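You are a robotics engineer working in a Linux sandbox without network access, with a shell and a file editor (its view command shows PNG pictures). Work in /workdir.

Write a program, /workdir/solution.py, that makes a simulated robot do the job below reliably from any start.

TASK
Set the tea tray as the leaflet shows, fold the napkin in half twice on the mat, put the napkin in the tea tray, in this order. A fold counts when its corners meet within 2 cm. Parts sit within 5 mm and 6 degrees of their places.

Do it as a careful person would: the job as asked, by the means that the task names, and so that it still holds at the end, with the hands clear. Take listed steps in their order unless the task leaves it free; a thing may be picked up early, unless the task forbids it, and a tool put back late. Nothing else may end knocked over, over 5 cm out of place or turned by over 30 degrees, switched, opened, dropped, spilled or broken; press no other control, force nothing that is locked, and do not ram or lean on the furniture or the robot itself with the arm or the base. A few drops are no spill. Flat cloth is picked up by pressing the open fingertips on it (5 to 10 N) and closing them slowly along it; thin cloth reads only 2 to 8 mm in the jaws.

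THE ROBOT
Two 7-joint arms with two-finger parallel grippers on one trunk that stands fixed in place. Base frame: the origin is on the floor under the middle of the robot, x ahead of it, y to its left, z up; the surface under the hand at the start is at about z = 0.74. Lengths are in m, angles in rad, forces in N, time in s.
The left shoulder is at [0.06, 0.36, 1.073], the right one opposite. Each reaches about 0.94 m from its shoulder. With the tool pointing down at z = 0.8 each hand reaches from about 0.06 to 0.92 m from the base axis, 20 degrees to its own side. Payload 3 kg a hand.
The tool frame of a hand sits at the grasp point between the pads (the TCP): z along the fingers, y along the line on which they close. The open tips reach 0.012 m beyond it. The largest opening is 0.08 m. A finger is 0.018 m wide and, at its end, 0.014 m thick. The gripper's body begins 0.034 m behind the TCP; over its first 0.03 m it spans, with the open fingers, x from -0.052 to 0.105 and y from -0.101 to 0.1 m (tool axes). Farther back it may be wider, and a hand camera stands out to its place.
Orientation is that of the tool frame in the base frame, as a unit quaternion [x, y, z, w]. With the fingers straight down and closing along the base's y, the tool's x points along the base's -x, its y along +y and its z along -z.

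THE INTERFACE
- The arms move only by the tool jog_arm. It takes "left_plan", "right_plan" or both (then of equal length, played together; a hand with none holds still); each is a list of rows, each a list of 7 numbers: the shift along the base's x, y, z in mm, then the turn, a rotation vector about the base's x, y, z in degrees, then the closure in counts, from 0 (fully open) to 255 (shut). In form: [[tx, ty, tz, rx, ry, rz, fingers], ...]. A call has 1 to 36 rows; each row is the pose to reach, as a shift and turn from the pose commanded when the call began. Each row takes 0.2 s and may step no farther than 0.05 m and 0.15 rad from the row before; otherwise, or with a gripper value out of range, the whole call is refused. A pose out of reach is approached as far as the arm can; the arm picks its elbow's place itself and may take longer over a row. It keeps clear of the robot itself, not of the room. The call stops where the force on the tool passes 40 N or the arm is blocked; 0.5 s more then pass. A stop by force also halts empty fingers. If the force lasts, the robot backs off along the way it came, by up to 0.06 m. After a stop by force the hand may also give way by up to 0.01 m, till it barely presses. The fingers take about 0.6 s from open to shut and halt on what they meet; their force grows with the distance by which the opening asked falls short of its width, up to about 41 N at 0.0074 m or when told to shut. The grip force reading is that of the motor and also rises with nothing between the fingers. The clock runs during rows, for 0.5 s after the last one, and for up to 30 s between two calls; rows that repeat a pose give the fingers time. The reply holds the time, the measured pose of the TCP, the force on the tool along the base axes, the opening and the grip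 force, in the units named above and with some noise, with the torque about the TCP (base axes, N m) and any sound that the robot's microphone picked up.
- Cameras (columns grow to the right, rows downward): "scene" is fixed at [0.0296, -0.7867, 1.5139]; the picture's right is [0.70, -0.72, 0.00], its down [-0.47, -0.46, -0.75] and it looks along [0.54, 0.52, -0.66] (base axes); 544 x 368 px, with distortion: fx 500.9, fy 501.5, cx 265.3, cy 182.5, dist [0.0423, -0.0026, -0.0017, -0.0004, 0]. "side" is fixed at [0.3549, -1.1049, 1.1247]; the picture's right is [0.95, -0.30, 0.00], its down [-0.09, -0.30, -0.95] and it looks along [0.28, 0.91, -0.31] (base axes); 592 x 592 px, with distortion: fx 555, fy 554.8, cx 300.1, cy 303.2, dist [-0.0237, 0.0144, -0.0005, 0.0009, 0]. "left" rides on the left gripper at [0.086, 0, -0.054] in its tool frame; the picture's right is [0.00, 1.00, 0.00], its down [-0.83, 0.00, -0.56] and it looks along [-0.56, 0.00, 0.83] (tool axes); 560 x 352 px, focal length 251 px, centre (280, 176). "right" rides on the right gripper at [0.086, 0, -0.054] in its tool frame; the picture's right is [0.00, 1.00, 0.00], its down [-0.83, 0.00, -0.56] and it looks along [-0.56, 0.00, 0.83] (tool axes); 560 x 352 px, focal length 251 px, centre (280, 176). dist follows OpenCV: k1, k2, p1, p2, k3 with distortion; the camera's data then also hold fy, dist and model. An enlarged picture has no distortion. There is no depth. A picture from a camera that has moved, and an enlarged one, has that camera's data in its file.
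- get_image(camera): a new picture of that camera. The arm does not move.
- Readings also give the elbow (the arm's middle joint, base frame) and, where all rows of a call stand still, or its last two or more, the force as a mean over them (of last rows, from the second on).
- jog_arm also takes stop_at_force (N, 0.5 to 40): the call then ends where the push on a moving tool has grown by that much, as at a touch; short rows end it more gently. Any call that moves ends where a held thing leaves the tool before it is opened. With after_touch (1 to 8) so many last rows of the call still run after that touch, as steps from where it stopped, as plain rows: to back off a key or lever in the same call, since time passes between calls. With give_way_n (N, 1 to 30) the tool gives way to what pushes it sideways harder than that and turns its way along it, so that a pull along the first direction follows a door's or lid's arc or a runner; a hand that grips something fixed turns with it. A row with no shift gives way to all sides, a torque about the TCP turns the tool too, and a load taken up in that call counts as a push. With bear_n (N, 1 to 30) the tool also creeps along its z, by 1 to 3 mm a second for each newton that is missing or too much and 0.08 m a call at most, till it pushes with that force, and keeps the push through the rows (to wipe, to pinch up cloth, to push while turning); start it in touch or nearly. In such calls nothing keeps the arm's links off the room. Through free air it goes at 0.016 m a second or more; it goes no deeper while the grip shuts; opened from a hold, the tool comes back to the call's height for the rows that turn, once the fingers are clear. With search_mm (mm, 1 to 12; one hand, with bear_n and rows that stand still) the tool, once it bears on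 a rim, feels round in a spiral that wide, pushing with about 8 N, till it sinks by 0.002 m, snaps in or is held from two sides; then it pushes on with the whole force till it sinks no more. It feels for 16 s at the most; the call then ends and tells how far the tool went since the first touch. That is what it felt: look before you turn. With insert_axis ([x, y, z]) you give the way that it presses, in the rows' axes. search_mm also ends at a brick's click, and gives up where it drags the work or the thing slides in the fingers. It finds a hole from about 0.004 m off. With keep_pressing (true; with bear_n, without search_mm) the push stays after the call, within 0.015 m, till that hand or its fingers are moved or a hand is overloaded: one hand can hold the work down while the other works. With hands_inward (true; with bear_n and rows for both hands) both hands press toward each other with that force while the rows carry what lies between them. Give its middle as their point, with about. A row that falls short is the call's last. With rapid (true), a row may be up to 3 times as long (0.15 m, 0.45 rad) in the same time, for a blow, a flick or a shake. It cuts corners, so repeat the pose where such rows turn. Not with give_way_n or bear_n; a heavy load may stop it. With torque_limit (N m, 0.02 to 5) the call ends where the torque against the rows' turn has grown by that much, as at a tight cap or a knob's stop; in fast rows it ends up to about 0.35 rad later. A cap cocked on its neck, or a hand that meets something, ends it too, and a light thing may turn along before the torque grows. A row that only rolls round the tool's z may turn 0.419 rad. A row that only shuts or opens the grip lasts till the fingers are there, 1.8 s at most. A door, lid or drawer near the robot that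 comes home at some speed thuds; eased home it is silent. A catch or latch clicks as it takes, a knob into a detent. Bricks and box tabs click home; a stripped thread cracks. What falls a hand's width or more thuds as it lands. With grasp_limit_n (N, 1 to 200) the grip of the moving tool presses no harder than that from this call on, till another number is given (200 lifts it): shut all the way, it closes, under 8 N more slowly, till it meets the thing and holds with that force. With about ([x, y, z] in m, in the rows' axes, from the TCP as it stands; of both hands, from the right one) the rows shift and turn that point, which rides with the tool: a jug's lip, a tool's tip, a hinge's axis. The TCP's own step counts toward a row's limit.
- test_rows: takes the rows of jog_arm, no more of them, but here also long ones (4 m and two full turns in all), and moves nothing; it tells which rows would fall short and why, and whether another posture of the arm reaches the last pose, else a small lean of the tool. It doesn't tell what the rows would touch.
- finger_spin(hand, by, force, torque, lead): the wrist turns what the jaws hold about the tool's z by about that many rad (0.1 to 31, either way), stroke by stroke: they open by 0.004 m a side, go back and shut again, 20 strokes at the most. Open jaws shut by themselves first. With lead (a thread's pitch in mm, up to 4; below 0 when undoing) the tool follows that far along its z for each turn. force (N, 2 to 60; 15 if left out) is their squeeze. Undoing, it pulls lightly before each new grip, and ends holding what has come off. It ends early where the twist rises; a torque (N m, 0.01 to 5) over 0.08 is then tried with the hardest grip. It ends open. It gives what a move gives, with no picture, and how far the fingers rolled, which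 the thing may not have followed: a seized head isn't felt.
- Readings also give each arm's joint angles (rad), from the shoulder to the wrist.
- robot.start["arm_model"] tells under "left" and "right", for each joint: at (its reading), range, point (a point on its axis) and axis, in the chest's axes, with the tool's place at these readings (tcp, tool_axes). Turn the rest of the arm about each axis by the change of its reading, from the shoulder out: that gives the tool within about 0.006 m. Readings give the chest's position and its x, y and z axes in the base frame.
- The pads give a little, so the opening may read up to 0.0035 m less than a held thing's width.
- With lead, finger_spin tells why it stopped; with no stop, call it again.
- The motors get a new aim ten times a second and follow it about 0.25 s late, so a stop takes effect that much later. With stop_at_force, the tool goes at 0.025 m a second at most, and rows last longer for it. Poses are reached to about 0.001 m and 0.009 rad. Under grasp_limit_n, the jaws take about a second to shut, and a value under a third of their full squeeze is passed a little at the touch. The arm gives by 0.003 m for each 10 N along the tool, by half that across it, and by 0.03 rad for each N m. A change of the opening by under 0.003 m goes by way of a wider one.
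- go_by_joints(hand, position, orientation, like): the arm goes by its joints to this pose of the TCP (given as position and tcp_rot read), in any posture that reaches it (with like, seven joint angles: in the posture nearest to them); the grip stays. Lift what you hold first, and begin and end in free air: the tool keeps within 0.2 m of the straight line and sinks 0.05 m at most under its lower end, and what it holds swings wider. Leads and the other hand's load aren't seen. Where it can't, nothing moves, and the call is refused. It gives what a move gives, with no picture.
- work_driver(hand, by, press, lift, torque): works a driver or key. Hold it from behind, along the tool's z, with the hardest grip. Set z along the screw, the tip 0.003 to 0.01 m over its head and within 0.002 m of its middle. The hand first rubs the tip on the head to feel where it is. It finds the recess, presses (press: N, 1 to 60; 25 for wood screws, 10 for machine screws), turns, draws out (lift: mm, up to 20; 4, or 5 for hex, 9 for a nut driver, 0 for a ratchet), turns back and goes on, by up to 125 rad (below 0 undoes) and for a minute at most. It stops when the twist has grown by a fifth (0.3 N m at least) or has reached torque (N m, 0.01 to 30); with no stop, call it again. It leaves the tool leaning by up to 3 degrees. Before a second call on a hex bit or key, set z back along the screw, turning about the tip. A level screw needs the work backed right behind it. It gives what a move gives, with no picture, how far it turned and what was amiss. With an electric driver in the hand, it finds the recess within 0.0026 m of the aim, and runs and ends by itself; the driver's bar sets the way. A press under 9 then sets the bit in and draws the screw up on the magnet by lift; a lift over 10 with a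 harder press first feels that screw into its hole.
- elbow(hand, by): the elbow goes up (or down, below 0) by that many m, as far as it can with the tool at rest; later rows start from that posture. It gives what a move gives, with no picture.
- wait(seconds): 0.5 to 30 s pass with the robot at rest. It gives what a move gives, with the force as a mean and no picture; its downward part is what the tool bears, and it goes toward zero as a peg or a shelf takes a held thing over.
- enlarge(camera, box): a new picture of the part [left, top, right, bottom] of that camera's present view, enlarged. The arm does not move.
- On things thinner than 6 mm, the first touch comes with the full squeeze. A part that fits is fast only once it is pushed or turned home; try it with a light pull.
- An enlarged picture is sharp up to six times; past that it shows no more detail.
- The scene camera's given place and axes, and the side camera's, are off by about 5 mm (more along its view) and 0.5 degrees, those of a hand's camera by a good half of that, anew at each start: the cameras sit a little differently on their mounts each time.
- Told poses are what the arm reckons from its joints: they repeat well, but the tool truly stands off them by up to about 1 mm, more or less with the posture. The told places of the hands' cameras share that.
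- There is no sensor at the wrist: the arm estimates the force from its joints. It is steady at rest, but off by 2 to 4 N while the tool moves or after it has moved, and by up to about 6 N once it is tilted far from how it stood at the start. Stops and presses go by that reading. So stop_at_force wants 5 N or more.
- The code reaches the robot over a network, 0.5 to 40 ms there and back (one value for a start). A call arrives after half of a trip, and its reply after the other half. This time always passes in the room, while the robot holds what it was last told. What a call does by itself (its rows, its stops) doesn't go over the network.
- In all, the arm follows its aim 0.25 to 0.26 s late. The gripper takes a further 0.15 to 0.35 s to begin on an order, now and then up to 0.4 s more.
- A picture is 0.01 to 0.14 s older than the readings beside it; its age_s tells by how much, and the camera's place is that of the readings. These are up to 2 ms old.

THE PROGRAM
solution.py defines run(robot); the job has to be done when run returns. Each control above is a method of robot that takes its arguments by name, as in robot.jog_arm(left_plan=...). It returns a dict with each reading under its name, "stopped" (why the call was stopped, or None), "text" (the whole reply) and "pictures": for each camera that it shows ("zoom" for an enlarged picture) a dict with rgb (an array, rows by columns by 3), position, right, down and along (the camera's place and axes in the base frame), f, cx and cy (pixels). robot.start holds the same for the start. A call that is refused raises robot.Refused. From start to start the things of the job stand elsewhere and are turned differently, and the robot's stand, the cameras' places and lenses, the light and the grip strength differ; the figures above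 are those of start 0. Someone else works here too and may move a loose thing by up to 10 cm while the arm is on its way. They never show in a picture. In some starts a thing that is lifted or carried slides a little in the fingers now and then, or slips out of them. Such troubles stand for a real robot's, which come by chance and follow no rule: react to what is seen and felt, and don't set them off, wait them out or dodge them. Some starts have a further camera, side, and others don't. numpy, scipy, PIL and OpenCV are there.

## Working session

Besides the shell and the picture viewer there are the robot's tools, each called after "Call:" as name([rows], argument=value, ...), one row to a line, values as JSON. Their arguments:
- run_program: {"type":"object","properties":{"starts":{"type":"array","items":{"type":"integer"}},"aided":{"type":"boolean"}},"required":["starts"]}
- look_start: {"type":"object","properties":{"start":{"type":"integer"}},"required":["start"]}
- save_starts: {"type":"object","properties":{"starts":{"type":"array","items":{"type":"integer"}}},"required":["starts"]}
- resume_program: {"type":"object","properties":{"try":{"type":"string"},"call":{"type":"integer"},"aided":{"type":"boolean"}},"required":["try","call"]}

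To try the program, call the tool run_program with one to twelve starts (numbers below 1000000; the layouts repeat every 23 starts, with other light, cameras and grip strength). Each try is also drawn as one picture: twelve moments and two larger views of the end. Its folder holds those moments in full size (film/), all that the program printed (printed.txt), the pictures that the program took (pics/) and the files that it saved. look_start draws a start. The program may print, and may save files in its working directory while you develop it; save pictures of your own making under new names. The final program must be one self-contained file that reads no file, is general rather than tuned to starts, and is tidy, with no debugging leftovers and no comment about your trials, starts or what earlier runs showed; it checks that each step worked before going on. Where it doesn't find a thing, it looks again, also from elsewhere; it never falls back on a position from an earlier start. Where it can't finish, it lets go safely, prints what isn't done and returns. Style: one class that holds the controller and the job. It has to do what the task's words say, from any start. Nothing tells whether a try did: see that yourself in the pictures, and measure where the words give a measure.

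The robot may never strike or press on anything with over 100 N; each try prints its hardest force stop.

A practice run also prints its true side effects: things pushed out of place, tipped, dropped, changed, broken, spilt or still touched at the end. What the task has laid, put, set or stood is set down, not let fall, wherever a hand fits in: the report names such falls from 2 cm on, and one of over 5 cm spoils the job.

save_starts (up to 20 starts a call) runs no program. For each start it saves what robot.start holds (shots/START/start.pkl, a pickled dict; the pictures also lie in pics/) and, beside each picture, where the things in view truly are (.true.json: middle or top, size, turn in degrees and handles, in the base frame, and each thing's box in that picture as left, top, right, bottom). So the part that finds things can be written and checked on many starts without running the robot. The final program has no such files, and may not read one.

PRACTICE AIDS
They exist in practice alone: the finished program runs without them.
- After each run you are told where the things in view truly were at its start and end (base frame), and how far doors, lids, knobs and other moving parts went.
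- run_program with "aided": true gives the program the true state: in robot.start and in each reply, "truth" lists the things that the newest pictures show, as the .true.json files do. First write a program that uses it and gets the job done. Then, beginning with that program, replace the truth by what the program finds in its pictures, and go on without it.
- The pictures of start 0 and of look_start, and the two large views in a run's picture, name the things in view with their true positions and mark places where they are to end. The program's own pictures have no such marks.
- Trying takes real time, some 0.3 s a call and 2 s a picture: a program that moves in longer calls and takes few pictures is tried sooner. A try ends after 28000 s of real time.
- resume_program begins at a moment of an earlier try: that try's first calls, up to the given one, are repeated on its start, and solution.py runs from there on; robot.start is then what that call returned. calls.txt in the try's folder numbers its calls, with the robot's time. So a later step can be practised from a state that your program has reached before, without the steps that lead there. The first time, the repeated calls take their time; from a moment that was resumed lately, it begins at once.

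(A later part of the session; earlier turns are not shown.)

View /workdir/dev/a.png

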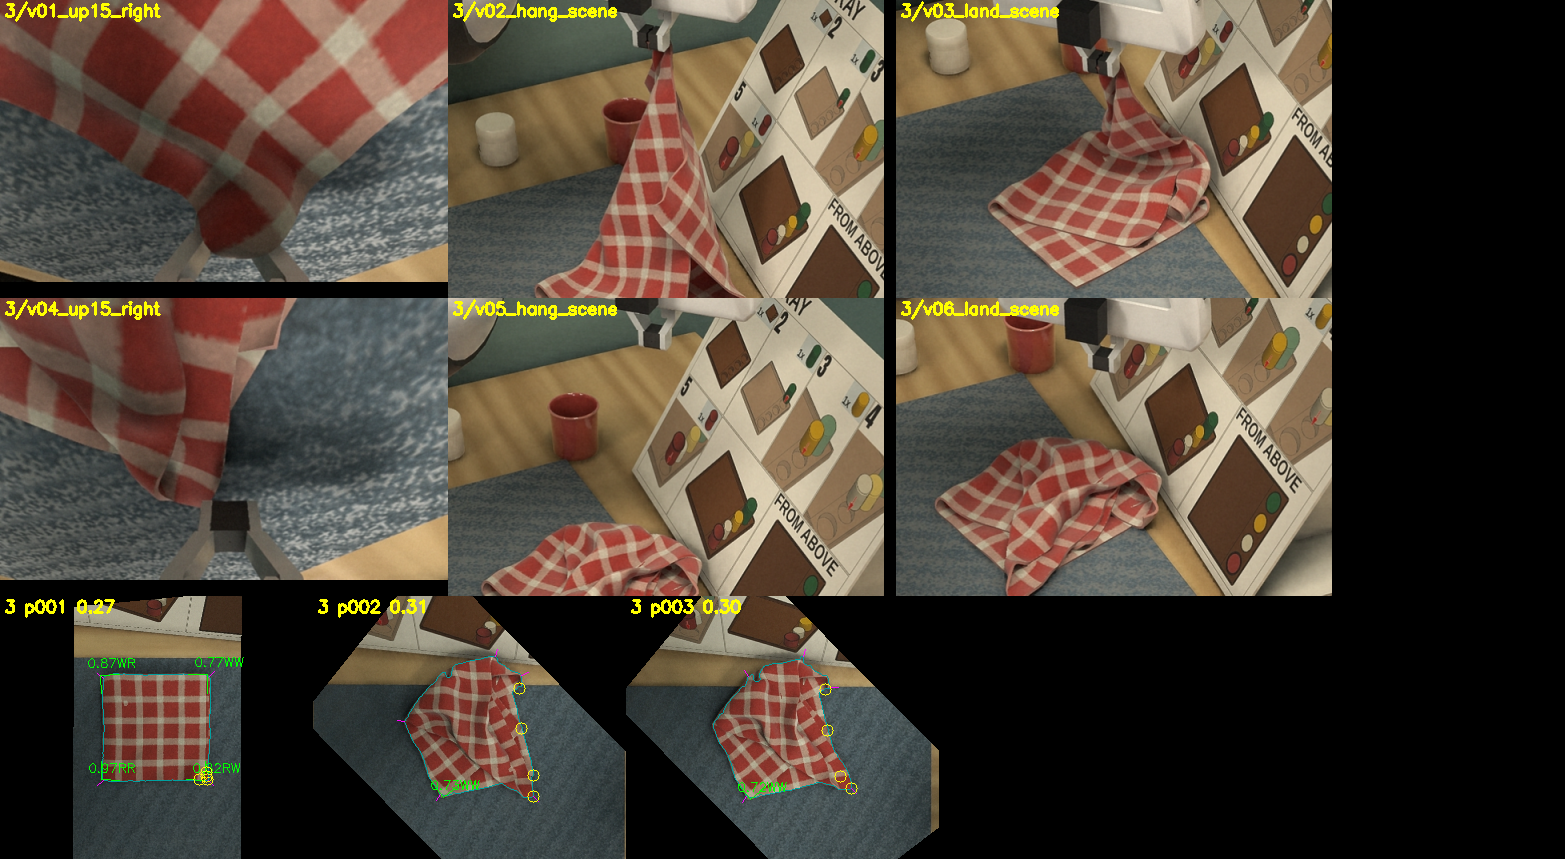

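```bash
cd /workdir; wc -l src/*.py; cat src/1_head.py src/2_motion.py
```

```text
   152 src/1_head.py
   246 src/2_motion.py
   127 src/3_see.py
   276 src/4_survey.py
   231 src/5_tins.py
   182 src/6_cloth_see.py
   148 src/7_cloth.py
   160 src/7_fold.py
   187 src/8_run.py
  1709 total
"""Sets the tea tray, folds the napkin in half twice on the mat and lays it in the tray.

A pose is [x, y, z, yaw, lean x, lean y, opening] in metres, degrees and millimetres. The yaw points
away from the hand's camera, the fingers close across it, and the lean is the way they point.
Colours are log ratios (red/green, blue/green, brightness) measured against the table's wood.
"""
import itertools

import cv2
import numpy as np
from scipy import ndimage, optimize, signal
from scipy.spatial.transform import Rotation

HANDS = ("left", "right")
SIDE = {"left": 1, "right": -1}
OTHER = {"left": "right", "right": "left"}
UP = np.array([0.0, 0.0, 1.0])
FELL_SHORT = "the arm fell short"

SHOULDER = {hand: np.array([0.06, 0.36 * SIDE[hand], 1.073]) for hand in HANDS}
UPPER_ARM, FOREARM, TOOL_LENGTH, WRIST_OFFSET = 0.3266, 0.3928, 0.207, 0.088
CAMERA_PLACE = np.array([0.086, 0.0, -0.054])
CAMERA_AXES = np.array([[0, 1, 0], [-0.826, 0, -0.563], [-0.563, 0, 0.826]]).T
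# Balls (x, y, z, radius) in tool axes that stand for one shut finger and for the rest of the hand.
FINGER_BALLS = np.array([[0, 0.007, 0.003, 0.010], [0, 0.014, -0.010, 0.012],
                         [0, 0.024, -0.022, 0.015], [0, 0.038, -0.038, 0.018]])
HAND_BALLS = np.array([[0, y, -0.066, 0.032] for y in (-0.07, -0.035, 0, 0.035, 0.07)]
                      + [[-0.03, 0, -0.056, 0.022], [0.082, 0, -0.059, 0.025], [0.05, 0, -0.075, 0.03],
                         [0, 0, -0.13, 0.06], [0, 0, -0.19, 0.055], [0, 0, -0.245, 0.05]])
FINGERS = 2 * len(FINGER_BALLS)

TABLE_Z, MAT_Z, TRAY_FLOOR_Z, POCKET_RIM_Z, TRAY_RIM_Z = 0.740, 0.743, 0.746, 0.760, 0.762
LEAFLET_TOP_Z, LEAFLET_DEPTH, LEAFLET_SLOPE = 1.005, 0.195, np.radians(29)
MAT_HALF, TRAY_HALF = np.array([0.185, 0.25]), np.array([0.15, 0.14])
COMPARTMENT, COMPARTMENT_HALF = np.array([-0.038, 0.0]), np.array([0.105, 0.133])
NAPKIN, PLAID, CLOTH_Z, CELL = 0.33, 0.033, 0.745, 0.0015
MAT_COLOUR, PAPER_COLOUR = np.array([-0.28, 0.38]), np.array([-0.12, 0.22])
# The parts in the leaflet's order: radius, height and the pocket's place in the tray.
PARTS = {"tea caddy": (0.0275, 0.073, (0.107, 0.0986)),
         "sugar tin": (0.0255, 0.055, (0.107, 0.0335)),
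         "milk powder tin": (0.0235, 0.051, (0.107, -0.0304)),
         "enamel cup": (0.0295, 0.062, (0.107, -0.0968))}
PART_COLOURS = dict(zip(PARTS, np.array([[-0.9, -0.1], [0.08, -1.4], [-0.12, 0.22], [1.1, 0.05]])))

# The ways to lift the napkin and lay it down, each in a frame whose x is the way that it is drawn.
# holds: y and yaw of the hands; way: their x and height; covers: the cloth's x range and half width;
# then: the next way, with its grips (x, y, yaw); depths: how far inside the edge the fingertips bear;
# sweep: the fingers close across the edge, toward the inner one; thin, thick: bounds of a sound grip's width.
PINCH_Z, TILTS = 0.758, (0, 11, 22, -12, -24, -32)
LAY = dict(opening=44, sweep=False, tilts=(TILTS, TILTS), flips=(0, 180), exact=True, press=False, leave=0.0, speed=0.08,
           thin=(0.0008, 0.0008), thick=0.0045, widen=-0.001, depths=None)
ROUGH = dict(LAY, opening=46, exact=False, speed=0.15, thick=0.02, widen=1.0)
LAYS = {
    "rope": dict(ROUGH, holds=((0, 180),), way=((-0.43, 1.19), (-0.34, 1.08), (-0.04, 0.79), (0, 0.77)),
                 covers=(-0.43, 0.03, 0.07), then=("triangle", (0, 0, 180), (-0.39, 0, 0))),
    "triangle": dict(ROUGH, holds=((0.185, -90), (-0.185, 90)), way=((-0.27, 1.01), (-0.2, 0.94), (0, 0.77)),
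                     covers=(-0.22, 0.01, 0.21), then=("sheet", (-0.19, 0, 0), (0, 0.185, -90))),
    "sheet": dict(ROUGH, holds=((0.125, -135), (-0.125, 135)), way=((-0.345, 1.08), (-0.29, 1.03), (-0.24, 0.99), (0, 0.77)),
                  press=True, covers=(-0.29, 0.03, 0.165), then=("first", (-0.13, 0.143, -90), (-0.13, -0.143, 90))),
    "square": dict(ROUGH, holds=((0.138, -90), (-0.138, 90)), way=((-0.35, 1.08), (-0.3, 1.03), (-0.25, 0.99), (0, 0.77)),
                   press=True, opening=40, widen=0.006, covers=(-0.3, 0.025, 0.165), speed=0.12,
                   then=("first", (-0.14, 0.143, -90), (-0.14, -0.143, 90))),
    "first": dict(LAY, holds=((0.142, -90), (-0.142, 90)), way=((-0.195, 0.925), (-0.12, 0.868), (0, 0.765)),
                  covers=(-0.16, 0.01, 0.165), then=("second", (0, 0, 180), (-0.153, 0, 0))),
    "second": dict(LAY, holds=((0.079, -90), (-0.079, 90)), way=((-0.22, 0.93), (-0.17, 0.89), (-0.045, 0.785), (0, 0.77)),
                   covers=(-0.16, 0.01, 0.085), then=("carry", (-0.015, 0, 90)), leave=0.012, speed=0.07, flips=(0,),
                   tilts=((12, 4, -4, -12, 20), (16, 21, 11, 8)), depths=(0.008, 0.0045), thin=(0.0008, 0.0022), thick=0.006),
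    "carry": dict(LAY, holds=((0, 90),), way=((-0.2, 0.99), (-0.2, 0.925), (-0.14, 0.875), (-0.04, 0.79), (0, 0.768)),
                  covers=(-0.145, 0.025, 0.085), then=None, opening=36, sweep=True, leave=0.018, speed=0.07,
                  depths=(0.021,), thin=(0.002,), thick=0.012),
}


def vec(*values):
    return np.array(values, float)


def length(v):
    return np.linalg.norm(v, axis=-1)


def normed(v):
    return v / np.maximum(length(v), 1e-9)[..., None]


def unit(degrees):
    return np.stack([np.cos(np.radians(degrees)), np.sin(np.radians(degrees))], -1)


def heading(v):
    return np.degrees(np.arctan2(v[..., 1], v[..., 0]))


def wrap(value, centre=0.0, period=360.0):
    return (value - centre + period / 2) % period - period / 2 + centre


def axes(degrees):
    """Rows: the direction at that angle and the one a quarter turn to its left."""
    return np.array([unit(degrees), unit(degrees + 90)])


def at_height(xy, z):
    xy = np.asarray(xy, float)
    return np.concatenate([xy[..., :2], np.broadcast_to(z, xy.shape[:-1])[..., None]], -1)


def pose(xy, z, yaw=0.0, lean=(0.0, 0.0), opening=80.0):
    """One pose, or an array of them where the arguments are arrays."""
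    xy, lean = np.asarray(xy, float), np.asarray(lean, float)
    return np.stack(np.broadcast_arrays(xy[..., 0], xy[..., 1], z, yaw, lean[..., 0], lean[..., 1], opening), -1)


def shifted(poses, xy=(0.0, 0.0), z=0.0, opening=None):
    if opening is None:
        return poses + pose(xy, z, opening=0.0)
    return poses * (np.arange(7) < 6) + pose(xy, z, opening=opening)


def placed(frames, local):
    """Places (x, y, yaw) that are given in the frames (x, y, yaw), in the base frame."""
    frames, local = np.asarray(frames, float), np.asarray(local, float)
    xy = frames[..., :2] + local[..., :1] * unit(frames[..., 2]) + local[..., 1:2] * unit(frames[..., 2] + 90)
    return at_height(xy, frames[..., 2] + local[..., 2])


def pick_along(values, index):
    """From the last axis but one of the values, the entries that the index names."""
    return np.take_along_axis(values, index[..., None, None], -2)[..., 0, :]


def grid(*ranges):
    """Every combination of the given values, as one flat array for each of them."""
    return [g.ravel() for g in np.meshgrid(*ranges, indexing="ij")]


class TeaTrayJob:
    """The controller of both arms and their cameras, and the job that they do."""

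    def __init__(self, robot):
        self.robot = robot
        self.now = dict(robot.start)
        self.aim = {hand: pose((0, 0), 0) for hand in HANDS}
        self.load = {hand: None for hand in HANDS}
        self.mount = {hand: np.zeros(6) for hand in HANDS}
        self.wood = {}
        self.table = self.mat = self.mat_half = self.leaflet = self.tray = self.wall = self.tray_hand = None
        self.parts, self.best_sites = {}, {}
        self.napkin = np.zeros((0, 2))
        for hand in HANDS:
            self.aim[hand] = self.measured(hand)

    # ---------------------------------------------------------------- moving

    def call(self, control, **arguments):
        reply = getattr(self.robot, control)(**arguments)
        self.now.update(reply)
        return reply

    @staticmethod
    def tilt(poses):
        return Rotation.from_rotvec(np.stack([poses[..., 5], -poses[..., 4], 0 * poses[..., 4]], -1), degrees=True)

    def turn(self, poses):
        spin = Rotation.from_rotvec(poses[..., 3, None] * UP, degrees=True)
        return self.tilt(poses) * spin * Rotation.from_quat([0, 1, 0, 0])

    def measured(self, hand):
        x, _, z = Rotation.from_quat(self.now[hand + "_tcp_rot"]).as_matrix().T
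        place = self.now[hand + "_position"]
        result = pose(place, place[2], 0, normed(z[:2]) * np.degrees(np.arccos(min(1, -z[2]))), self.aim[hand][6])
        result[3] = wrap(heading(-self.tilt(result).inv().apply(x)), self.aim[hand][3])
        return result

    def width(self, hand):
        return self.now[hand + "_gripper_width"]

    @staticmethod
    def rows(start, ways, speed, spin=36.0):
        """Cuts the ways of the hands into rows of 0.2 s; all hands pass their n-th pose together."""
        keys = {hand: np.array([start[hand], *way]) for hand, way in ways.items()}
        steps = np.diff(list(keys.values()), axis=1)
        lasts = np.maximum(length(steps[..., :3]) / speed, length(steps[..., 3:6]) / spin).max(0)
        times = np.r_[0, np.cumsum(np.maximum(lasts, 0.1))]
        count = int(np.ceil(times[-1] / 0.2))
        moments = np.arange(1, count + 1) / count * times[-1]
        return {hand: np.array([np.interp(moments, times, column) for column in key.T]).T for hand, key in keys.items()}

    def play(self, rows, **options):
        """Plays rows of poses; returns why they were stopped, or None."""
        count = len(next(iter(rows.values())))
        for first in range(0, count, 36):
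            plans = {}
            for hand, poses in rows.items():
                poses = poses[first:first + 36]
                step = poses[0] - self.measured(hand)
                if length(step[:3]) > 0.049 or length(step[3:6]) > 8.4:
                    self.aim.update({hand: self.measured(hand) for hand in rows})
                    return FELL_SHORT
                turns = self.turn(poses) * Rotation.from_quat(self.now[hand + "_tcp_rot"]).inv()
                plans[hand + "_plan"] = np.c_[1000 * (poses[:, :3] - self.now[hand + "_position"]),
                                              turns.as_rotvec(degrees=True),
                                              np.round(255 * (1 - np.clip(poses[:, 6], 0, 80) / 80))].tolist()
                self.aim[hand] = poses[-1].copy()
            stopped = self.call("jog_arm", **plans, **options)["stopped"]
            for hand in rows:
                actual = self.measured(hand)
                miss = actual - self.aim[hand]
                if stopped or "bear_n" in options or length(miss[:3]) > 0.004 or length(miss[3:6]) > 1.2:
                    self.aim[hand] = actual
                if "bear_n" not in options and (length(miss[:3]) > 0.015 or length(miss[3:6]) > 6):
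                    stopped = stopped or FELL_SHORT
            if stopped:
                return stopped
        return None

    def move(self, ways, speed=0.21, **options):
        return self.play(self.rows(self.aim, ways, speed), **options)

    def set_fingers(self, openings, **options):
        self.play({hand: np.array([shifted(self.measured(hand), opening=opening)] * 2)
                   for hand, opening in openings.items()}, **options)

    def touch(self, hand, lowest, force=6.0):
        """Lowers the hand till it meets something; tells whether it did."""
        goal = shifted(self.aim[hand], z=lowest - self.aim[hand][2])
        return bool(self.move({hand: [goal]}, 0.018, stop_at_force=force))

    def rise(self, hands, by=0.08):
        self.move({hand: [self.within_reach(hand, shifted(self.aim[hand], z=by))] for hand in hands}, 0.12)

    # ---------------------------------------------------------------- keeping clear

    def arm(self, hand, poses):
        """The arm at each of the poses: centres and radii of its balls, and how far its joints are from their ends."""
        shape, poses = poses.shape[:-1], poses.reshape(-1, 7)
        tool = self.turn(poses).as_matrix()
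        local = np.tile(np.r_[FINGER_BALLS, FINGER_BALLS, HAND_BALLS], (len(poses), 1, 1))
        local[:, :FINGERS, 1] += np.maximum(poses[:, 6:] / 2000, PARTS[self.load[hand]][0] if self.load[hand] else 0)
        local[:, :FINGERS // 2, 1] *= -1
        centres = poses[:, None, :3] + local[..., :3] @ tool.transpose(0, 2, 1)

        along = tool[:, :, 2]
        flange = poses[:, :3] - TOOL_LENGTH * along
        forearm = normed((flange - SHOULDER[hand]) * [1, 1, 0])
        for _ in range(3):
            outward = normed(forearm - along * (forearm * along).sum(1, keepdims=True))
            wrist = flange - WRIST_OFFSET * outward
            span = wrist - SHOULDER[hand]
            reach, level = length(span), normed(span * [1, 1, 0])
            opened = np.clip((UPPER_ARM ** 2 + reach ** 2 - FOREARM ** 2) / (2 * UPPER_ARM * reach), -1, 1)
            raised = (np.arcsin(span[:, 2] / reach) + np.arccos(opened))[:, None]
            elbow = SHOULDER[hand] + UPPER_ARM * (level * np.cos(raised) + UP * np.sin(raised))
            slope = np.arctan2((wrist - elbow)[:, 2], ((wrist - elbow) * level).sum(1)) - np.radians(12.1)
            forearm = level * np.cos(slope)[:, None] + UP * np.sin(slope)[:, None]
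        across, swing = np.cross(UP, level), np.maximum(0.088, 0.056 - 0.55 * UPPER_ARM * np.cos(raised))
        links = [elbow + share * (wrist - elbow) + side * half * across for side in (-1, 1)
                 for share, half in ((0, swing), (0.33, 0.06), (0.66, 0.035), (1, 0.035))]
        links += [(elbow + SHOULDER[hand]) / 2] + [elbow - 0.02 * UP + side * 0.05 * across for side in (-1, 1)]

        twist = SIDE[hand] * (poses[:, 3] - heading(self.tilt(poses).inv().apply(outward)))
        bend = np.degrees(np.arccos(np.clip((forearm * along).sum(1), -1, 1)))
        inward = np.degrees(slope - np.arctan2(along[:, 2], (along * level).sum(1)))
        angles = np.minimum.reduce([twist + 203, 113 - twist, bend - 9, inward + 3])
        joints = np.minimum.reduce([0.712 - reach, reach - 0.215, 0.002 * angles])
        radii = np.r_[local[0, :, 3], np.full(len(links), 0.062)]
        return np.concatenate([centres, np.stack(links, 1)], 1).reshape(*shape, -1, 3), radii, joints.reshape(shape)

    @staticmethod
    def outside(*distances):
        """Distance from a body, given the distances beyond its faces, which meet at right angles."""
        distances = np.array(np.broadcast_arrays(*distances))
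        return np.sqrt((np.maximum(distances, 0) ** 2).sum(0)) + np.minimum(distances.max(0), 0)

    def room(self, points, skip=()):
        """Distance of the points from the wall, the leaflet, the tray and the parts."""
        gaps = [np.full(points.shape[:-1], 1.0)]
        if self.wall is not None:
            gaps.append(abs(self.wall) - np.sign(self.wall) * points[..., 1])
        if self.leaflet is not None:
            front, side = np.moveaxis((points[..., :2] - self.leaflet[:2]) @ axes(self.leaflet[2]).T, -1, 0)
            face = front * np.cos(LEAFLET_SLOPE) + (points[..., 2] - TABLE_Z) * np.sin(LEAFLET_SLOPE)
            section = np.maximum.reduce([face, -front - LEAFLET_DEPTH, points[..., 2] - LEAFLET_TOP_Z])
            gaps.append(self.outside(section, abs(side) - self.leaflet[3]) - 0.004)
        if self.tray is not None and "tray" not in skip:
            local = (points[..., :2] - self.tray[:2]) @ axes(self.tray[2]).T
            beyond, hollow = abs(local) - TRAY_HALF, (COMPARTMENT_HALF - abs(local - COMPARTMENT)).min(-1)
            gaps.append(np.maximum(self.outside(beyond[..., 0], beyond[..., 1], points[..., 2] - TRAY_RIM_Z), hollow))
        for name, foot in self.parts.items():
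            if name not in skip and name not in self.load.values():
                radius, height, _ = PARTS[name]
                gaps.append(self.outside(length(points[..., :2] - foot[:2]) - radius, points[..., 2] - foot[2] - height))
        return np.min(gaps, 0)

    @staticmethod
    def between(*arms):
        """The least distance between two arms."""
        (a, b), radii = (arm[0].astype(np.float32) for arm in arms), arms[0][1]
        radii = (radii + np.interp(radii, (0.032, 0.05, 0.06, 0.062), (0, 0.015, 0.015, 0.025))).astype(np.float32)
        squares = (a * a).sum(-1)[..., None] + (b * b).sum(-1)[..., None, :] - 2 * a @ np.swapaxes(b, -1, -2)
        return (np.sqrt(np.maximum(squares, 0)) - (radii[:, None] + radii)).min((-1, -2))

    def slack(self, poses, skip=(), apart=0.0):
        """For poses of one hand or of both, the least room that is left, in metres; below zero they can't be taken."""
        arms = [self.arm(hand, own) for hand, own in poses.items()]
        gaps = [self.between(*arms) - apart] if len(arms) == 2 else []
        for centres, radii, joints in arms:
            floor = (centres[..., FINGERS:, 2] - radii[FINGERS:]).min(-1) - MAT_Z
            gaps += [joints, floor + 0.008, (self.room(centres, skip) - radii).min(-1)]
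        return np.min(np.broadcast_arrays(*gaps), 0)

    def within_reach(self, hand, wanted):
        """The pose, moved toward the shoulder or away from it as far as the arm needs."""
        inward = normed(SHOULDER[hand][:2] - wanted[:2])
        steps = np.linspace(-0.12, 0.12, 25)
        options = shifted(wanted, steps[:, None] * inward)
        return options[np.argmax(np.minimum(self.arm(hand, options)[2], 0.008) - 0.1 * abs(steps))]

    def rest(self, hand):
        """Where an idle hand waits; near the wall it is farther ahead, since the drawn-back elbow swings out."""
        ahead = np.interp(self.wall * SIDE[hand], (0.55, 0.64), (0.55, 0.47)) if self.wall * SIDE[hand] > 0 else 0.47
        return pose((ahead, 0.33 * SIDE[hand]), 1.12, -45 * SIDE[hand], opening=self.aim[hand][6])

    def aside(self, hand, poses):
        """A waiting place that keeps the hand out of the way while the other takes these poses."""
        x, y, z = grid((0, -0.1, 0.1), vec(0, 0.1, 0.2) * SIDE[hand], (0, 0.08))
        options = shifted(self.rest(hand), np.c_[x, y], z)
        room = self.between(self.arm(hand, options[:, None]), self.arm(OTHER[hand], poses)).min(1)
        worth = np.minimum(room, 0.06) + 2 * np.minimum(self.slack({hand: options}), 0.03) - 0.04 * length(np.c_[x, y, z])
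        return options[np.argmax(worth)]

    def separate(self):
        """Moves arms that stand in each other's way apart, a step at a time."""
        x, y, z = grid(*[(0, -0.03, 0.03)] * 3)
        for hand in HANDS * 4:
            options = shifted(self.aim[hand], np.c_[x, y], np.maximum(z, min(0.9 - self.aim[hand][2], 0)))
            room = self.between(self.arm(hand, options), self.arm(OTHER[hand], self.aim[OTHER[hand]]))
            if room[0] > 0.03:
                return
            self.move({hand: [options[np.argmax(room + 2 * np.minimum(self.slack({hand: options}), 0.005))]]}, 0.08)

    def route(self, goals, low):
        """The quickest clear way to the goals that goes sideways no lower than `low`, as stages of ways; or None."""
        def arch(hand, height, by_rest):
            start, goal = self.aim[hand], goals[hand]
            if length(goal[:2] - start[:2]) < 0.015 and abs(goal[3] - start[3]) < 10 and height == low:
                return [start, (start + goal) / 2, goal, goal]
            ends = [self.within_reach(hand, shifted(end, z=height - end[2])) if end[2] < height else end
                    for end in (start, goal)]
            middle = self.rest(hand) if by_rest else self.within_reach(hand, (ends[0] + ends[1]) / 2)
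            return [ends[0], middle, ends[1], goal]

        orders = [[list(goals)]] + ([[[hand], [OTHER[hand]]] for hand in HANDS] if len(goals) == 2 else [])
        ends = {hand: np.array([self.aim[hand], goals.get(hand, self.aim[hand])]) for hand in HANDS}
        wanted = min(0.02, self.slack(ends).min() - 0.002)
        options = []
        for by_rest, height, order in itertools.product((False, True), (low, 0.92, 1.0, 1.07, 1.15), orders):
            place, least, count = dict(self.aim), 1.0, 0
            stages = [{hand: arch(hand, max(height, low), by_rest) for hand in group} for group in order]
            for ways in stages:
                rows = self.rows(place, ways, 0.1, 25)
                least = min(least, self.slack({**place, **rows}).min())
                count += len(next(iter(rows.values())))
                place.update({hand: way[-1] for hand, way in ways.items()})
            options.append((count + 6000 * max(0, wanted - least), least, stages))
            if least >= wanted:
                break
        _, least, stages = min(options, key=lambda option: option[0])
        return stages if least > min(wanted, 0) - 0.006 else None

    def travel(self, goals, speed=0.21, low=0.85):
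        """Takes the hands to their goals; an idle hand that is in the way steps aside. Tells whether they got there."""
        for _ in range(3):
            stages = self.route(goals, low)
            stopped = next(filter(None, (self.move(ways, speed) for ways in stages)), None) if stages else FELL_SHORT
            if not stopped:
                for hand in goals:
                    self.untwist(hand)
                return True
            self.separate()
            if "force" in stopped or "blocked" in stopped:
                break
            for hand in set(HANDS) - set(goals):
                goals = {**goals, hand: self.aside(hand, np.array([self.aim[OTHER[hand]], goals[OTHER[hand]]]))}
        return False

    def untwist(self, hand):
        """Brings the elbow of a raised and empty arm back up where the first and third joints have wound apart."""
        joints = vec(*self.now[hand + "_joint angles"])
        if abs(joints[2]) > 0.4 and self.aim[hand][2] > 1.0 and self.aim[hand][6] > 0:
            like = joints * [0, 1, 0, 1, 0, 1, 1]
            like[0] = np.radians(heading(self.aim[hand] - np.r_[SHOULDER[hand], np.zeros(4)]))
            try:
                self.call("go_by_joints", hand=hand, position=self.now[hand + "_position"],
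                          orientation=self.now[hand + "_tcp_rot"], like=like.tolist())
            except self.robot.Refused:
                self.call("elbow", hand=hand, by=0.1)
```

```bash
cd /workdir; cat src/7_fold.py src/8_run.py
```

```text
    # ---------------------------------------------------------------- handling the napkin

    def lay(self, name, cloth, choices):
        """Pinches the napkin by the best of the choices, lifts it and lays it down.

        Returns None if no choice is in reach; else the plan, in which "done" tells whether it was carried out.
        """
        plan = self.plan_lay(name, choices)
        if not plan:
            return None
        lay, ways = LAYS[name], plan["ways"]
        above = {hand: self.within_reach(hand, shifted(way[0], z=0.095)) for hand, way in ways.items()}
        if not self.travel({**above, **plan["idle"]}, low=0.86):
            return None
        grips = {hand: self.aim_grip(lay, hold, hand, way[0], plan["grips"][hold, 2], cloth)
                 for hold, (hand, way) in enumerate(ways.items())}
        if None in grips.values():
            return plan
        if self.pinch(grips):
            rows = self.rows(self.aim, {hand: way[1:] for hand, way in ways.items()}, lay["speed"])
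            if lay["exact"] and len(ways) == 2:
                planned, actual = (length(a[:2] - b[:2]) for a, b in ([way[0] for way in ways.values()], self.aim.values()))
                rows = self.narrowed(rows, np.minimum(np.arange(len(rows["left"])) / 8, 1) * (planned - actual) / 2)
            plan["done"] = self.draw(rows)
        if plan["done"]:
            self.napkin = self.footprint(name, plan["site"])
        self.let_go(list(ways), plan["done"] * lay["leave"] * unit(plan["site"][2]), lay["press"])
        return plan

    def aim_grip(self, lay, hold, hand, down, yaw, cloth):
        """Corrects a planned pinch by a close look; returns how it is to be made, or None if the napkin has been moved."""
        near = self.flatten(self.picture(hand), down[:2], 0.2)
        offset = self.offset(cloth, near, down[:2], lay["exact"])
        if offset is None:
            return None
        down, inward = shifted(down, offset), yaw + 90 * lay["sweep"]
        if lay["depths"]:
            tilt = np.radians(down[4:6] @ unit(inward))
            bearing = 0.012 * np.sin(tilt) - 0.009 * np.clip(tilt / 0.12, -1, 1)
            down[:2] = self.border(near, down[:2] + 0.02 * unit(inward), inward + 180) + (lay["depths"][hold] - bearing) * unit(inward)
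        sweep = lay["sweep"] * lay["opening"] / 2000 * unit(inward)
        down = shifted(down, -sweep)
        pads = placed(down[[0, 1, 3]], [(0, side * (0.005 + lay["opening"] / 2000), 0) for side in (-1, 1)])
        bare = not lay["exact"] and not (self.read(near, pads[None, :, :2])[..., 0] > 0.5).any()
        return dict(down=down, sweep=sweep, bare=bare, thin=lay["thin"][hold], thick=lay["thick"])

    @staticmethod
    def narrowed(rows, by):
        """The rows of both hands, each hand brought that much nearer to the other."""
        inward = normed(rows["right"][:, :2] - rows["left"][:, :2]) * np.reshape(by, (-1, 1))
        return {hand: shifted(own, SIDE[hand] * inward) for hand, own in rows.items()}

    def draw(self, rows):
        """Carries the cloth along the rows; tells whether it got to the end.

        It goes on after a slide, and with the hands nearer together if the cloth is taut; after a bump or a loss it goes back.
        """
        reached = 0
        for _ in range(6):
            stopped = self.play({hand: own[reached:] for hand, own in rows.items()})
            holding = min(map(self.width, rows)) > 0.0006
            if not stopped:
                return holding
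            reached += np.argmin(sum(length(own[reached:, :3] - self.aim[hand][:3]) for hand, own in rows.items()))
            across = normed(self.aim["right"][:3] - self.aim["left"][:3])
            taut = len(rows) == 2 and min(SIDE[hand] * across @ self.now[hand + "_force"] for hand in rows) > 4
            if taut:
                rows = self.narrowed(rows, 0.018)
            self.move({hand: [own[reached]] for hand, own in rows.items()}, 0.1)
            if not holding or not (taut or "left the tool" in stopped):
                break
        self.play({hand: own[reached::-1] for hand, own in rows.items()})
        return False

    def offset(self, cloth, near, at, exact):
        """How far from `at` a close view shows that spot of the napkin; None if the napkin has been moved."""
        steps = np.arange(-0.045, 0.046, 0.003)
        offsets = np.stack(grid(steps, steps), -1)
        shows, red = np.nan_to_num(self.read(cloth, at + offsets[None])[0]).T
        score, place = self.fit_patch(near, vec(*at, 0), offsets, red, shows, ((0.006, 2), (0.0012, 0.5)))
        if score > 0.55:
            return place[:2] - at
        there = np.nanmean(self.read(near, at + 0.3 * offsets[None])[..., 0]) > 0.3
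        return np.zeros(2) if there and not exact else None

    def skimming(self, poses, gap):
        """The poses at the height where the fingertips pass that far above the mat."""
        along, across = (np.radians(abs((poses[..., 4:6] * unit(poses[..., 3] + turn)).sum(-1))) for turn in (0, 90))
        tips = 0.012 * np.cos(np.hypot(along, across)) + 0.009 * np.sin(along) + (0.014 + poses[..., 6] / 2000) * np.sin(across)
        return shifted(poses, z=MAT_Z + tips + gap - poses[..., 2])

    def pinch(self, grips):
        """Presses the open fingers on the cloth, closes them along it and lifts a little; tells whether all grips are sound.

        Hands whose pads stand astride a narrow end, on the bare mat, close just above it.
        """
        shares = np.r_[0, np.linspace(0, 1, 8), 1, 1, 1]
        for attempt in range(3):
            downs = {hand: shifted(grip["down"], opening=grip["down"][6] + 4 * attempt) for hand, grip in grips.items()}
            self.move({hand: [self.skimming(down, gap) for gap in (0.05, 0.012)[min(attempt, 1):]] for hand, down in downs.items()}, 0.1)
            for hand, down in downs.items():
                self.touch(hand, self.skimming(down, 0.0015 - 0.0004 * attempt if grips[hand]["bare"] else -0.003)[2], 5)
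            rows = {hand: shifted(self.aim[hand], shares[:, None] * grips[hand]["sweep"], opening=(1 - shares) * down[6])
                    for hand, down in downs.items()}
            pressing = {hand: own for hand, own in rows.items() if not grips[hand]["bare"]}
            if pressing and not self.play(pressing, bear_n=7, insert_axis=[0, 0, -1], grasp_limit_n=200):
                rows = {hand: own for hand, own in rows.items() if hand not in pressing}
            for hand, own in rows.items():
                own[:, 2] = max(self.aim[hand][2], self.skimming(own[0], 0.0007)[2])
                own[:, 6] = np.minimum(own[:, 6], 1000 * self.width(hand))
            if rows:
                self.play(rows, grasp_limit_n=200)
            self.move({hand: [shifted(self.aim[hand], z=0.012)] for hand in grips}, 0.03)
            grips = {hand: grip for hand, grip in grips.items() if not grip["thin"] < self.width(hand) < grip["thick"]}
            if not grips:
                return True
            self.move({hand: [self.skimming(self.aim[hand], 0.002)] for hand in grips}, 0.05)
            self.play({hand: shifted(self.aim[hand], opening=shares * downs[hand][6]) for hand in grips})
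        return False

    def let_go(self, hands, shift, press):
        """Opens the hands, if asked to with the tips on the cloth so that they spread its pleat, and takes them up."""
        shares = np.r_[np.linspace(0, 1, 6), 1]
        rows = {hand: shifted(self.aim[hand], shares[:, None] * shift, opening=46 * shares) for hand in hands}
        if press:
            rows = {hand: self.skimming(own, 0.0009) for hand, own in rows.items()}
            self.move({hand: [own[0]] for hand, own in rows.items()}, 0.03)
        if self.play(rows):
            self.set_fingers(dict.fromkeys(hands, 46))
        self.rise(hands, 0.09)

    def stroke(self, lines):
        """Slides shut fingertips over the cloth along one line (from, to) or two at once; tells whether they reach."""
        yaw, tilt = grid(np.arange(0, 360, 15), (0, 11, 22, 32, -12, -24, -34, -44))
        options = []
        for hands in itertools.permutations(HANDS, len(lines)):
            ways, costs = {hand: self.rest(hand) for hand in HANDS}, np.zeros((1, 1))
            for hand, (start, end) in zip(hands, lines):
                yaws = self.handy(hand, start, yaw)
                poses = pose(np.array([start, start, end])[:, None], vec(0.06, 0, 0)[:, None] + PINCH_Z, yaws, tilt[:, None] * unit(yaws), 0)
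                own = (self.crowding(self.slack({hand: poses}).min(0)) + 0.0002 * tilt ** 2
                       + 0.0005 * abs(yaws - self.rest(hand)[3]) - 0.2 * SIDE[hand] * start[1])
                best = np.expand_dims(np.argsort(own)[:20], HANDS.index(OTHER[hand]))
                ways[hand], costs = poses[:, best], costs + own[best]
            costs = costs + self.crowding(self.slack(ways, apart=0.04 * (len(lines) == 1)).min(0))
            ways = dict(zip(HANDS, np.broadcast_arrays(*ways.values())))
            best = np.unravel_index(costs.argmin(), costs.shape)
            options.append((costs[best], {hand: ways[hand][(slice(None), *best)] for hand in hands}))
        cost, ways = min(options, key=lambda option: option[0])
        if cost > 1.2 or not self.travel({hand: ways[hand][0] if hand in ways else self.rest(hand) for hand in HANDS}):
            return False
        self.move({hand: [self.skimming(way[1], 0.009)] for hand, way in ways.items()}, 0.1)
        for hand, way in ways.items():
            self.touch(hand, self.skimming(way[1], -0.005)[2], 5)
        self.move({hand: [shifted(self.aim[hand], (way[2] - way[1])[:2])] for hand, way in ways.items()}, 0.04,
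                  bear_n=5, insert_axis=[0, 0, -1])
        self.rise(list(ways), 0.06)
        return True

    # ---------------------------------------------------------------- spreading the napkin out

    def halve(self):
        """Works the napkin open till it lies flat, and makes the first fold; returns that fold or None."""
        strokes, stretched, last, tried = 0, [], None, 0
        for _ in range(30):
            cloth = self.look_at_napkin()
            share = cloth["area"] / NAPKIN ** 2
            edges = self.middles(cloth) if share > max(0.97 - 0.03 * tried, 0.83) else []
            if edges:
                plan, fold = self.fold_first(cloth, edges)
                if fold:
                    return fold
                if plan or self.recentre(cloth):
                    continue
            if share > 0.7 and strokes < (7 if share > 0.93 else 4 if last == "square" or share > 0.88 else 2):
                strokes, tried = strokes + 1, tried + 1
                if self.smooth(cloth, stretched) or self.recentre(cloth):
                    continue
            if last == "sheet" and self.part_layers(cloth):
                last = None
                continue
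            strokes, stretched = 0, []
            last = next((name for name, choices in self.ways_to_open(cloth) if self.lay(name, cloth, choices)), None)
        return None

    def smooth(self, cloth, stretched):
        """Pulls the worse diagonal long from both ends; one that is in `stretched` already is dragged by its better end."""
        quad = self.quad(cloth)
        good, bad = min((sorted(quad[first::2], key=lambda tip: -tip["score"]) for first in (0, 1)),
                        key=lambda ends: length(ends[0]["at"] - ends[1]["at"]) + 0.02 * ends[1]["score"])
        way, short = normed(good["at"] - bad["at"]), max(0.467 - length(good["at"] - bad["at"]), 0)
        a, b = (tip["at"] + 0.022 * tip["inward"] for tip in (good, bad))
        if all(abs(way @ done) < 0.7 for done in stretched):
            stretched.append(way)
            pull = (short / 2 + 0.008) * way
            options = [[(a, a + (1 + share) * pull), (b, b - (1 - share) * pull)] for share in (0, -1, 1)]
        else:
            stretched.clear()
            pull = min(0.1, 2 * short + 0.025) * way
            options = [[(a, a + pull)], [(a, a + 0.6 * pull)], [(b, b - pull)]]
        return any(map(self.stroke, options))

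    def recentre(self, cloth):
        """Drags a napkin that lies open to the place where the hands work on it best."""
        site = self.sites("sheet")[0][0]
        starts = np.array([tip["at"] + 0.03 * tip["inward"] for tip in self.quad(cloth)])
        arms = starts - starts.mean(0)
        ends = self.footprint("sheet", site).mean(0) + arms @ axes(wrap(site[2] + 45 - heading(arms[0] - arms[2]), 0, 90))
        lines = sorted(zip(starts, ends), key=lambda line: (line[0] - line[1]) @ (line[0] - starts.mean(0)))
        return length(ends - starts).max() > 0.025 and (self.stroke(lines[:2]) or self.stroke(lines[:1]))

    def triangle(self, cloth):
        """The two ends of the outline's longest span and the point farthest from it, each with the way into the cloth."""
        inside = cloth["inside"]
        hull = cv2.convexHull(inside.astype(np.float32))[:, 0].astype(float)
        spans = length(hull[:, None] - hull)
        ends = hull[list(np.unravel_index(spans.argmax(), spans.shape))]
        heights = abs((hull - ends[0]) @ unit(heading(ends[1] - ends[0]) + 90))
        tips = [dict(at=tip, inward=normed(inside[length(inside - tip) < 0.05].mean(0) - tip)) for tip in (*ends, hull[heights.argmax()])]
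        return tips, spans.max() > 0.39, heights.max() > 0.17

    def part_layers(self, cloth):
        """Where the napkin is doubled along a diagonal, draws the upper tip off the lower one."""
        (_, _, apex), long, high = self.triangle(cloth)
        start = apex["at"] + 0.055 * apex["inward"]
        return long and high and cloth["area"] < 0.6 * NAPKIN ** 2 and self.stroke([(start, start - 0.08 * apex["inward"])])

    def ways_to_open(self, cloth):
        """The lays that may open the napkin further, the most promising first, each with its choices of grips."""
        def grip(tip):
            inward = normed(tip["edges"].sum(0)) if "edges" in tip else tip["inward"]
            return vec(*(tip["at"] + 0.036 * inward), heading(inward))

        corners = [dict(corner, cost=4 * (0.9 - corner["score"])) for corner in cloth["corners"] if corner["score"] > 0.68]
        pairs = []
        for mixed, plain in itertools.permutations(corners, 2):
            differ = mixed["begins"] != plain["begins"]
            if np.ptp(mixed["begins"]) > 0 and differ.sum() == 1 and length(mixed["at"] - plain["at"]) < NAPKIN + 0.02:
                pairs.append((mixed["cost"] + plain["cost"], (mixed, plain) if differ[1] else (plain, mixed)))
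        tips, long, high = self.triangle(cloth)
        if long:
            ends = np.array([tip["at"] for tip in tips[:2]])
            sides = [corner for corner in corners if 0.12 < min(length(corner["at"] - ends)) and max(length(corner["at"] - ends)) < NAPKIN + 0.02]
            for side, end in itertools.product(sides or [dict(tips[2], cost=0.6)] * int(high), tips[:2]):
                bulk_on_right = (end["at"] - side["at"]) @ unit(grip(side)[2] + 90) > 0
                pairs.append((side["cost"] + 0.4, (side, end) if bulk_on_right else (end, side)))
        if cloth["area"] > 0.55 * NAPKIN ** 2:
            quad, pairs, choices = self.quad(cloth), [], []
            for index in range(4):
                before, a, b, after = (quad[index - back] for back in (3, 2, 1, 0))
                cost = 4 * (0.9 - max(a["score"], b["score"])) + 1.5 * (0.9 - min(a["score"], b["score"])) + 12 * abs(0.32 - length(a["at"] - b["at"]))
                along = normed(b["at"] - a["at"])
                sides = normed(after["at"] - b["at"]), normed(before["at"] - a["at"])
                pairs.append((cost, (b, a)))
                choices.append((cost, np.array([[*(tip["at"] + 0.024 * (side - sign * along)), heading(side) + 90 * sign]
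                                                for tip, side, sign in zip((b, a), sides, (1, -1))])))
            if cloth["area"] > 0.66 * NAPKIN ** 2:
                yield "square", choices
        yield "sheet", [(cost, np.array([grip(tip) for tip in pair])) for cost, pair in sorted(pairs, key=lambda pair: pair[0])[:4]]
        if long:
            yield "triangle", [(0, np.array([grip(tip) for tip in pair])) for pair in (tips[:2], tips[1::-1])]
        yield "rope", [(tip.get("cost", 1.5), grip(tip)[None]) for tip in corners + tips]
        inner = cloth["inside"][np.argsort(length(cloth["inside"] - vec(0.55, self.mat[1])))[len(cloth["inside"]) // 20]]
        yield "rope", [(0, vec(*inner, yaw)[None]) for yaw in (0, 60, 120)]

    # ---------------------------------------------------------------- folding the napkin

    def fold_first(self, cloth, edges):
        """Lifts the flat napkin by the middles of two opposite edges and lays it down doubled; returns plan and fold.

        The grips are a little off the middle, so that the lower layer shows and the next pinch can take both.
        """
        options = [option for a, b, begins in edges for option in ((a, b, self.next_corner(begins, 2)), (b, a, begins))]
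        choices = [(0, np.array([placed(left, (0.0045, 0.022, 90)), placed(right, (-0.0045, 0.022, 90))])) for left, right, _ in options]
        plan = self.lay("first", cloth, choices)
        if not plan or not plan["done"]:
            return plan, None
        begins = next(option[2] for option, (_, grips) in zip(options, choices) if grips is plan["grips"])
        return plan, dict(facing=plan["site"][2], begins=begins, long=NAPKIN)

    def trim(self, fold):
        """Pulls the top layer of the doubled napkin till its corners fit and the lower edge shows; tells if it made a stroke."""
        frame, shown, aside = axes(fold["facing"]), -fold["gaps"][:, 0], fold["gaps"][1, 1]
        worse = 0 if shown[0] > shown[2] else 2
        if abs(aside) > 0.007:
            index = 0 if aside > 0 else 2
            inside, pull = 0.024, (min(0.004 - shown[index], 0), aside)
        elif shown[worse] > 0.011:
            index, inside, pull = worse, 0.024, (0.004 - shown[worse], 0)
        elif shown[1] > 0.013:
            index, inside, pull = 1, 0.024, (0.009 - shown[1], 0)
        elif shown[1] < 0.007:
            index, inside, pull = 1, 0.1, (0.014 - shown[1], 0)
        else:
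            return False
        start = fold["tops"][index] + vec(inside, 0.024 * (index - 1)) @ frame
        return self.stroke([(start, start + vec(*pull) @ frame)])

    def quarter(self, fold):
        """Lifts the doubled napkin by the middles of its fold and of its open edge and lays it down; returns the fold or None."""
        for attempt in range(9):
            fold = self.read_fold(self.look_at_napkin(), fold)
            if not fold:
                return None
            if attempt < 6 and self.trim(fold):
                continue
            cloth, facing = fold["cloth"], fold["facing"]
            begins, frame = self.next_corner(fold["begins"], -1), axes(facing)
            _, far = self.fit_plaid(cloth, vec(*(fold["tops"][1] + NAPKIN / 2 * frame[0]), facing - 90), begins,
                                    (-0.033, 0.033), (-0.06, -0.024), 0.009)
            near = fold["tops"][1] + vec(0.02, fold["gaps"][1, 1] / 2) @ frame
            grips = np.array([[*(self.border(cloth, far[:2] - 0.04 * frame[0], facing) - 0.013 * frame[0]), facing + 180],
                              [*(self.border(cloth, near, facing + 180) + 0.009 * frame[0]), facing]])
            plan = self.lay("second", cloth, [(0, grips + vec(*(0.002 * frame[1]), 0))])
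            if not plan:
                return None
            if plan["done"]:
                return dict(facing=plan["site"][2], begins=begins, long=NAPKIN / 2)
        return None

    def stow(self, fold):
        """Takes the folded napkin by the middle of its last fold and lays it in the tray; returns the fold or None."""
        for _ in range(4):
            fold = self.read_fold(self.look_at_napkin(), fold)
            if not fold:
                return None
            cloth, facing = fold["cloth"], fold["facing"]
            nose = self.border(cloth, fold["tops"][::2].mean(0) + 0.125 * unit(facing), facing)
            plan = self.lay("carry", cloth, [(0, vec(*(nose - 0.021 * unit(facing)), facing + 90)[None])])
            if plan and plan["done"]:
                return self.read_fold(self.look_at_napkin(), dict(fold, facing=plan["site"][2]))
        return None

    def place_napkin(self):
        fold = self.halve()
        fold = fold and self.quarter(fold)
        fold = fold and self.stow(fold)

    def run(self):
        self.survey()
        self.set_tray()
        self.place_napkin()


def run(robot):
    TeaTrayJob(robot).run()
```

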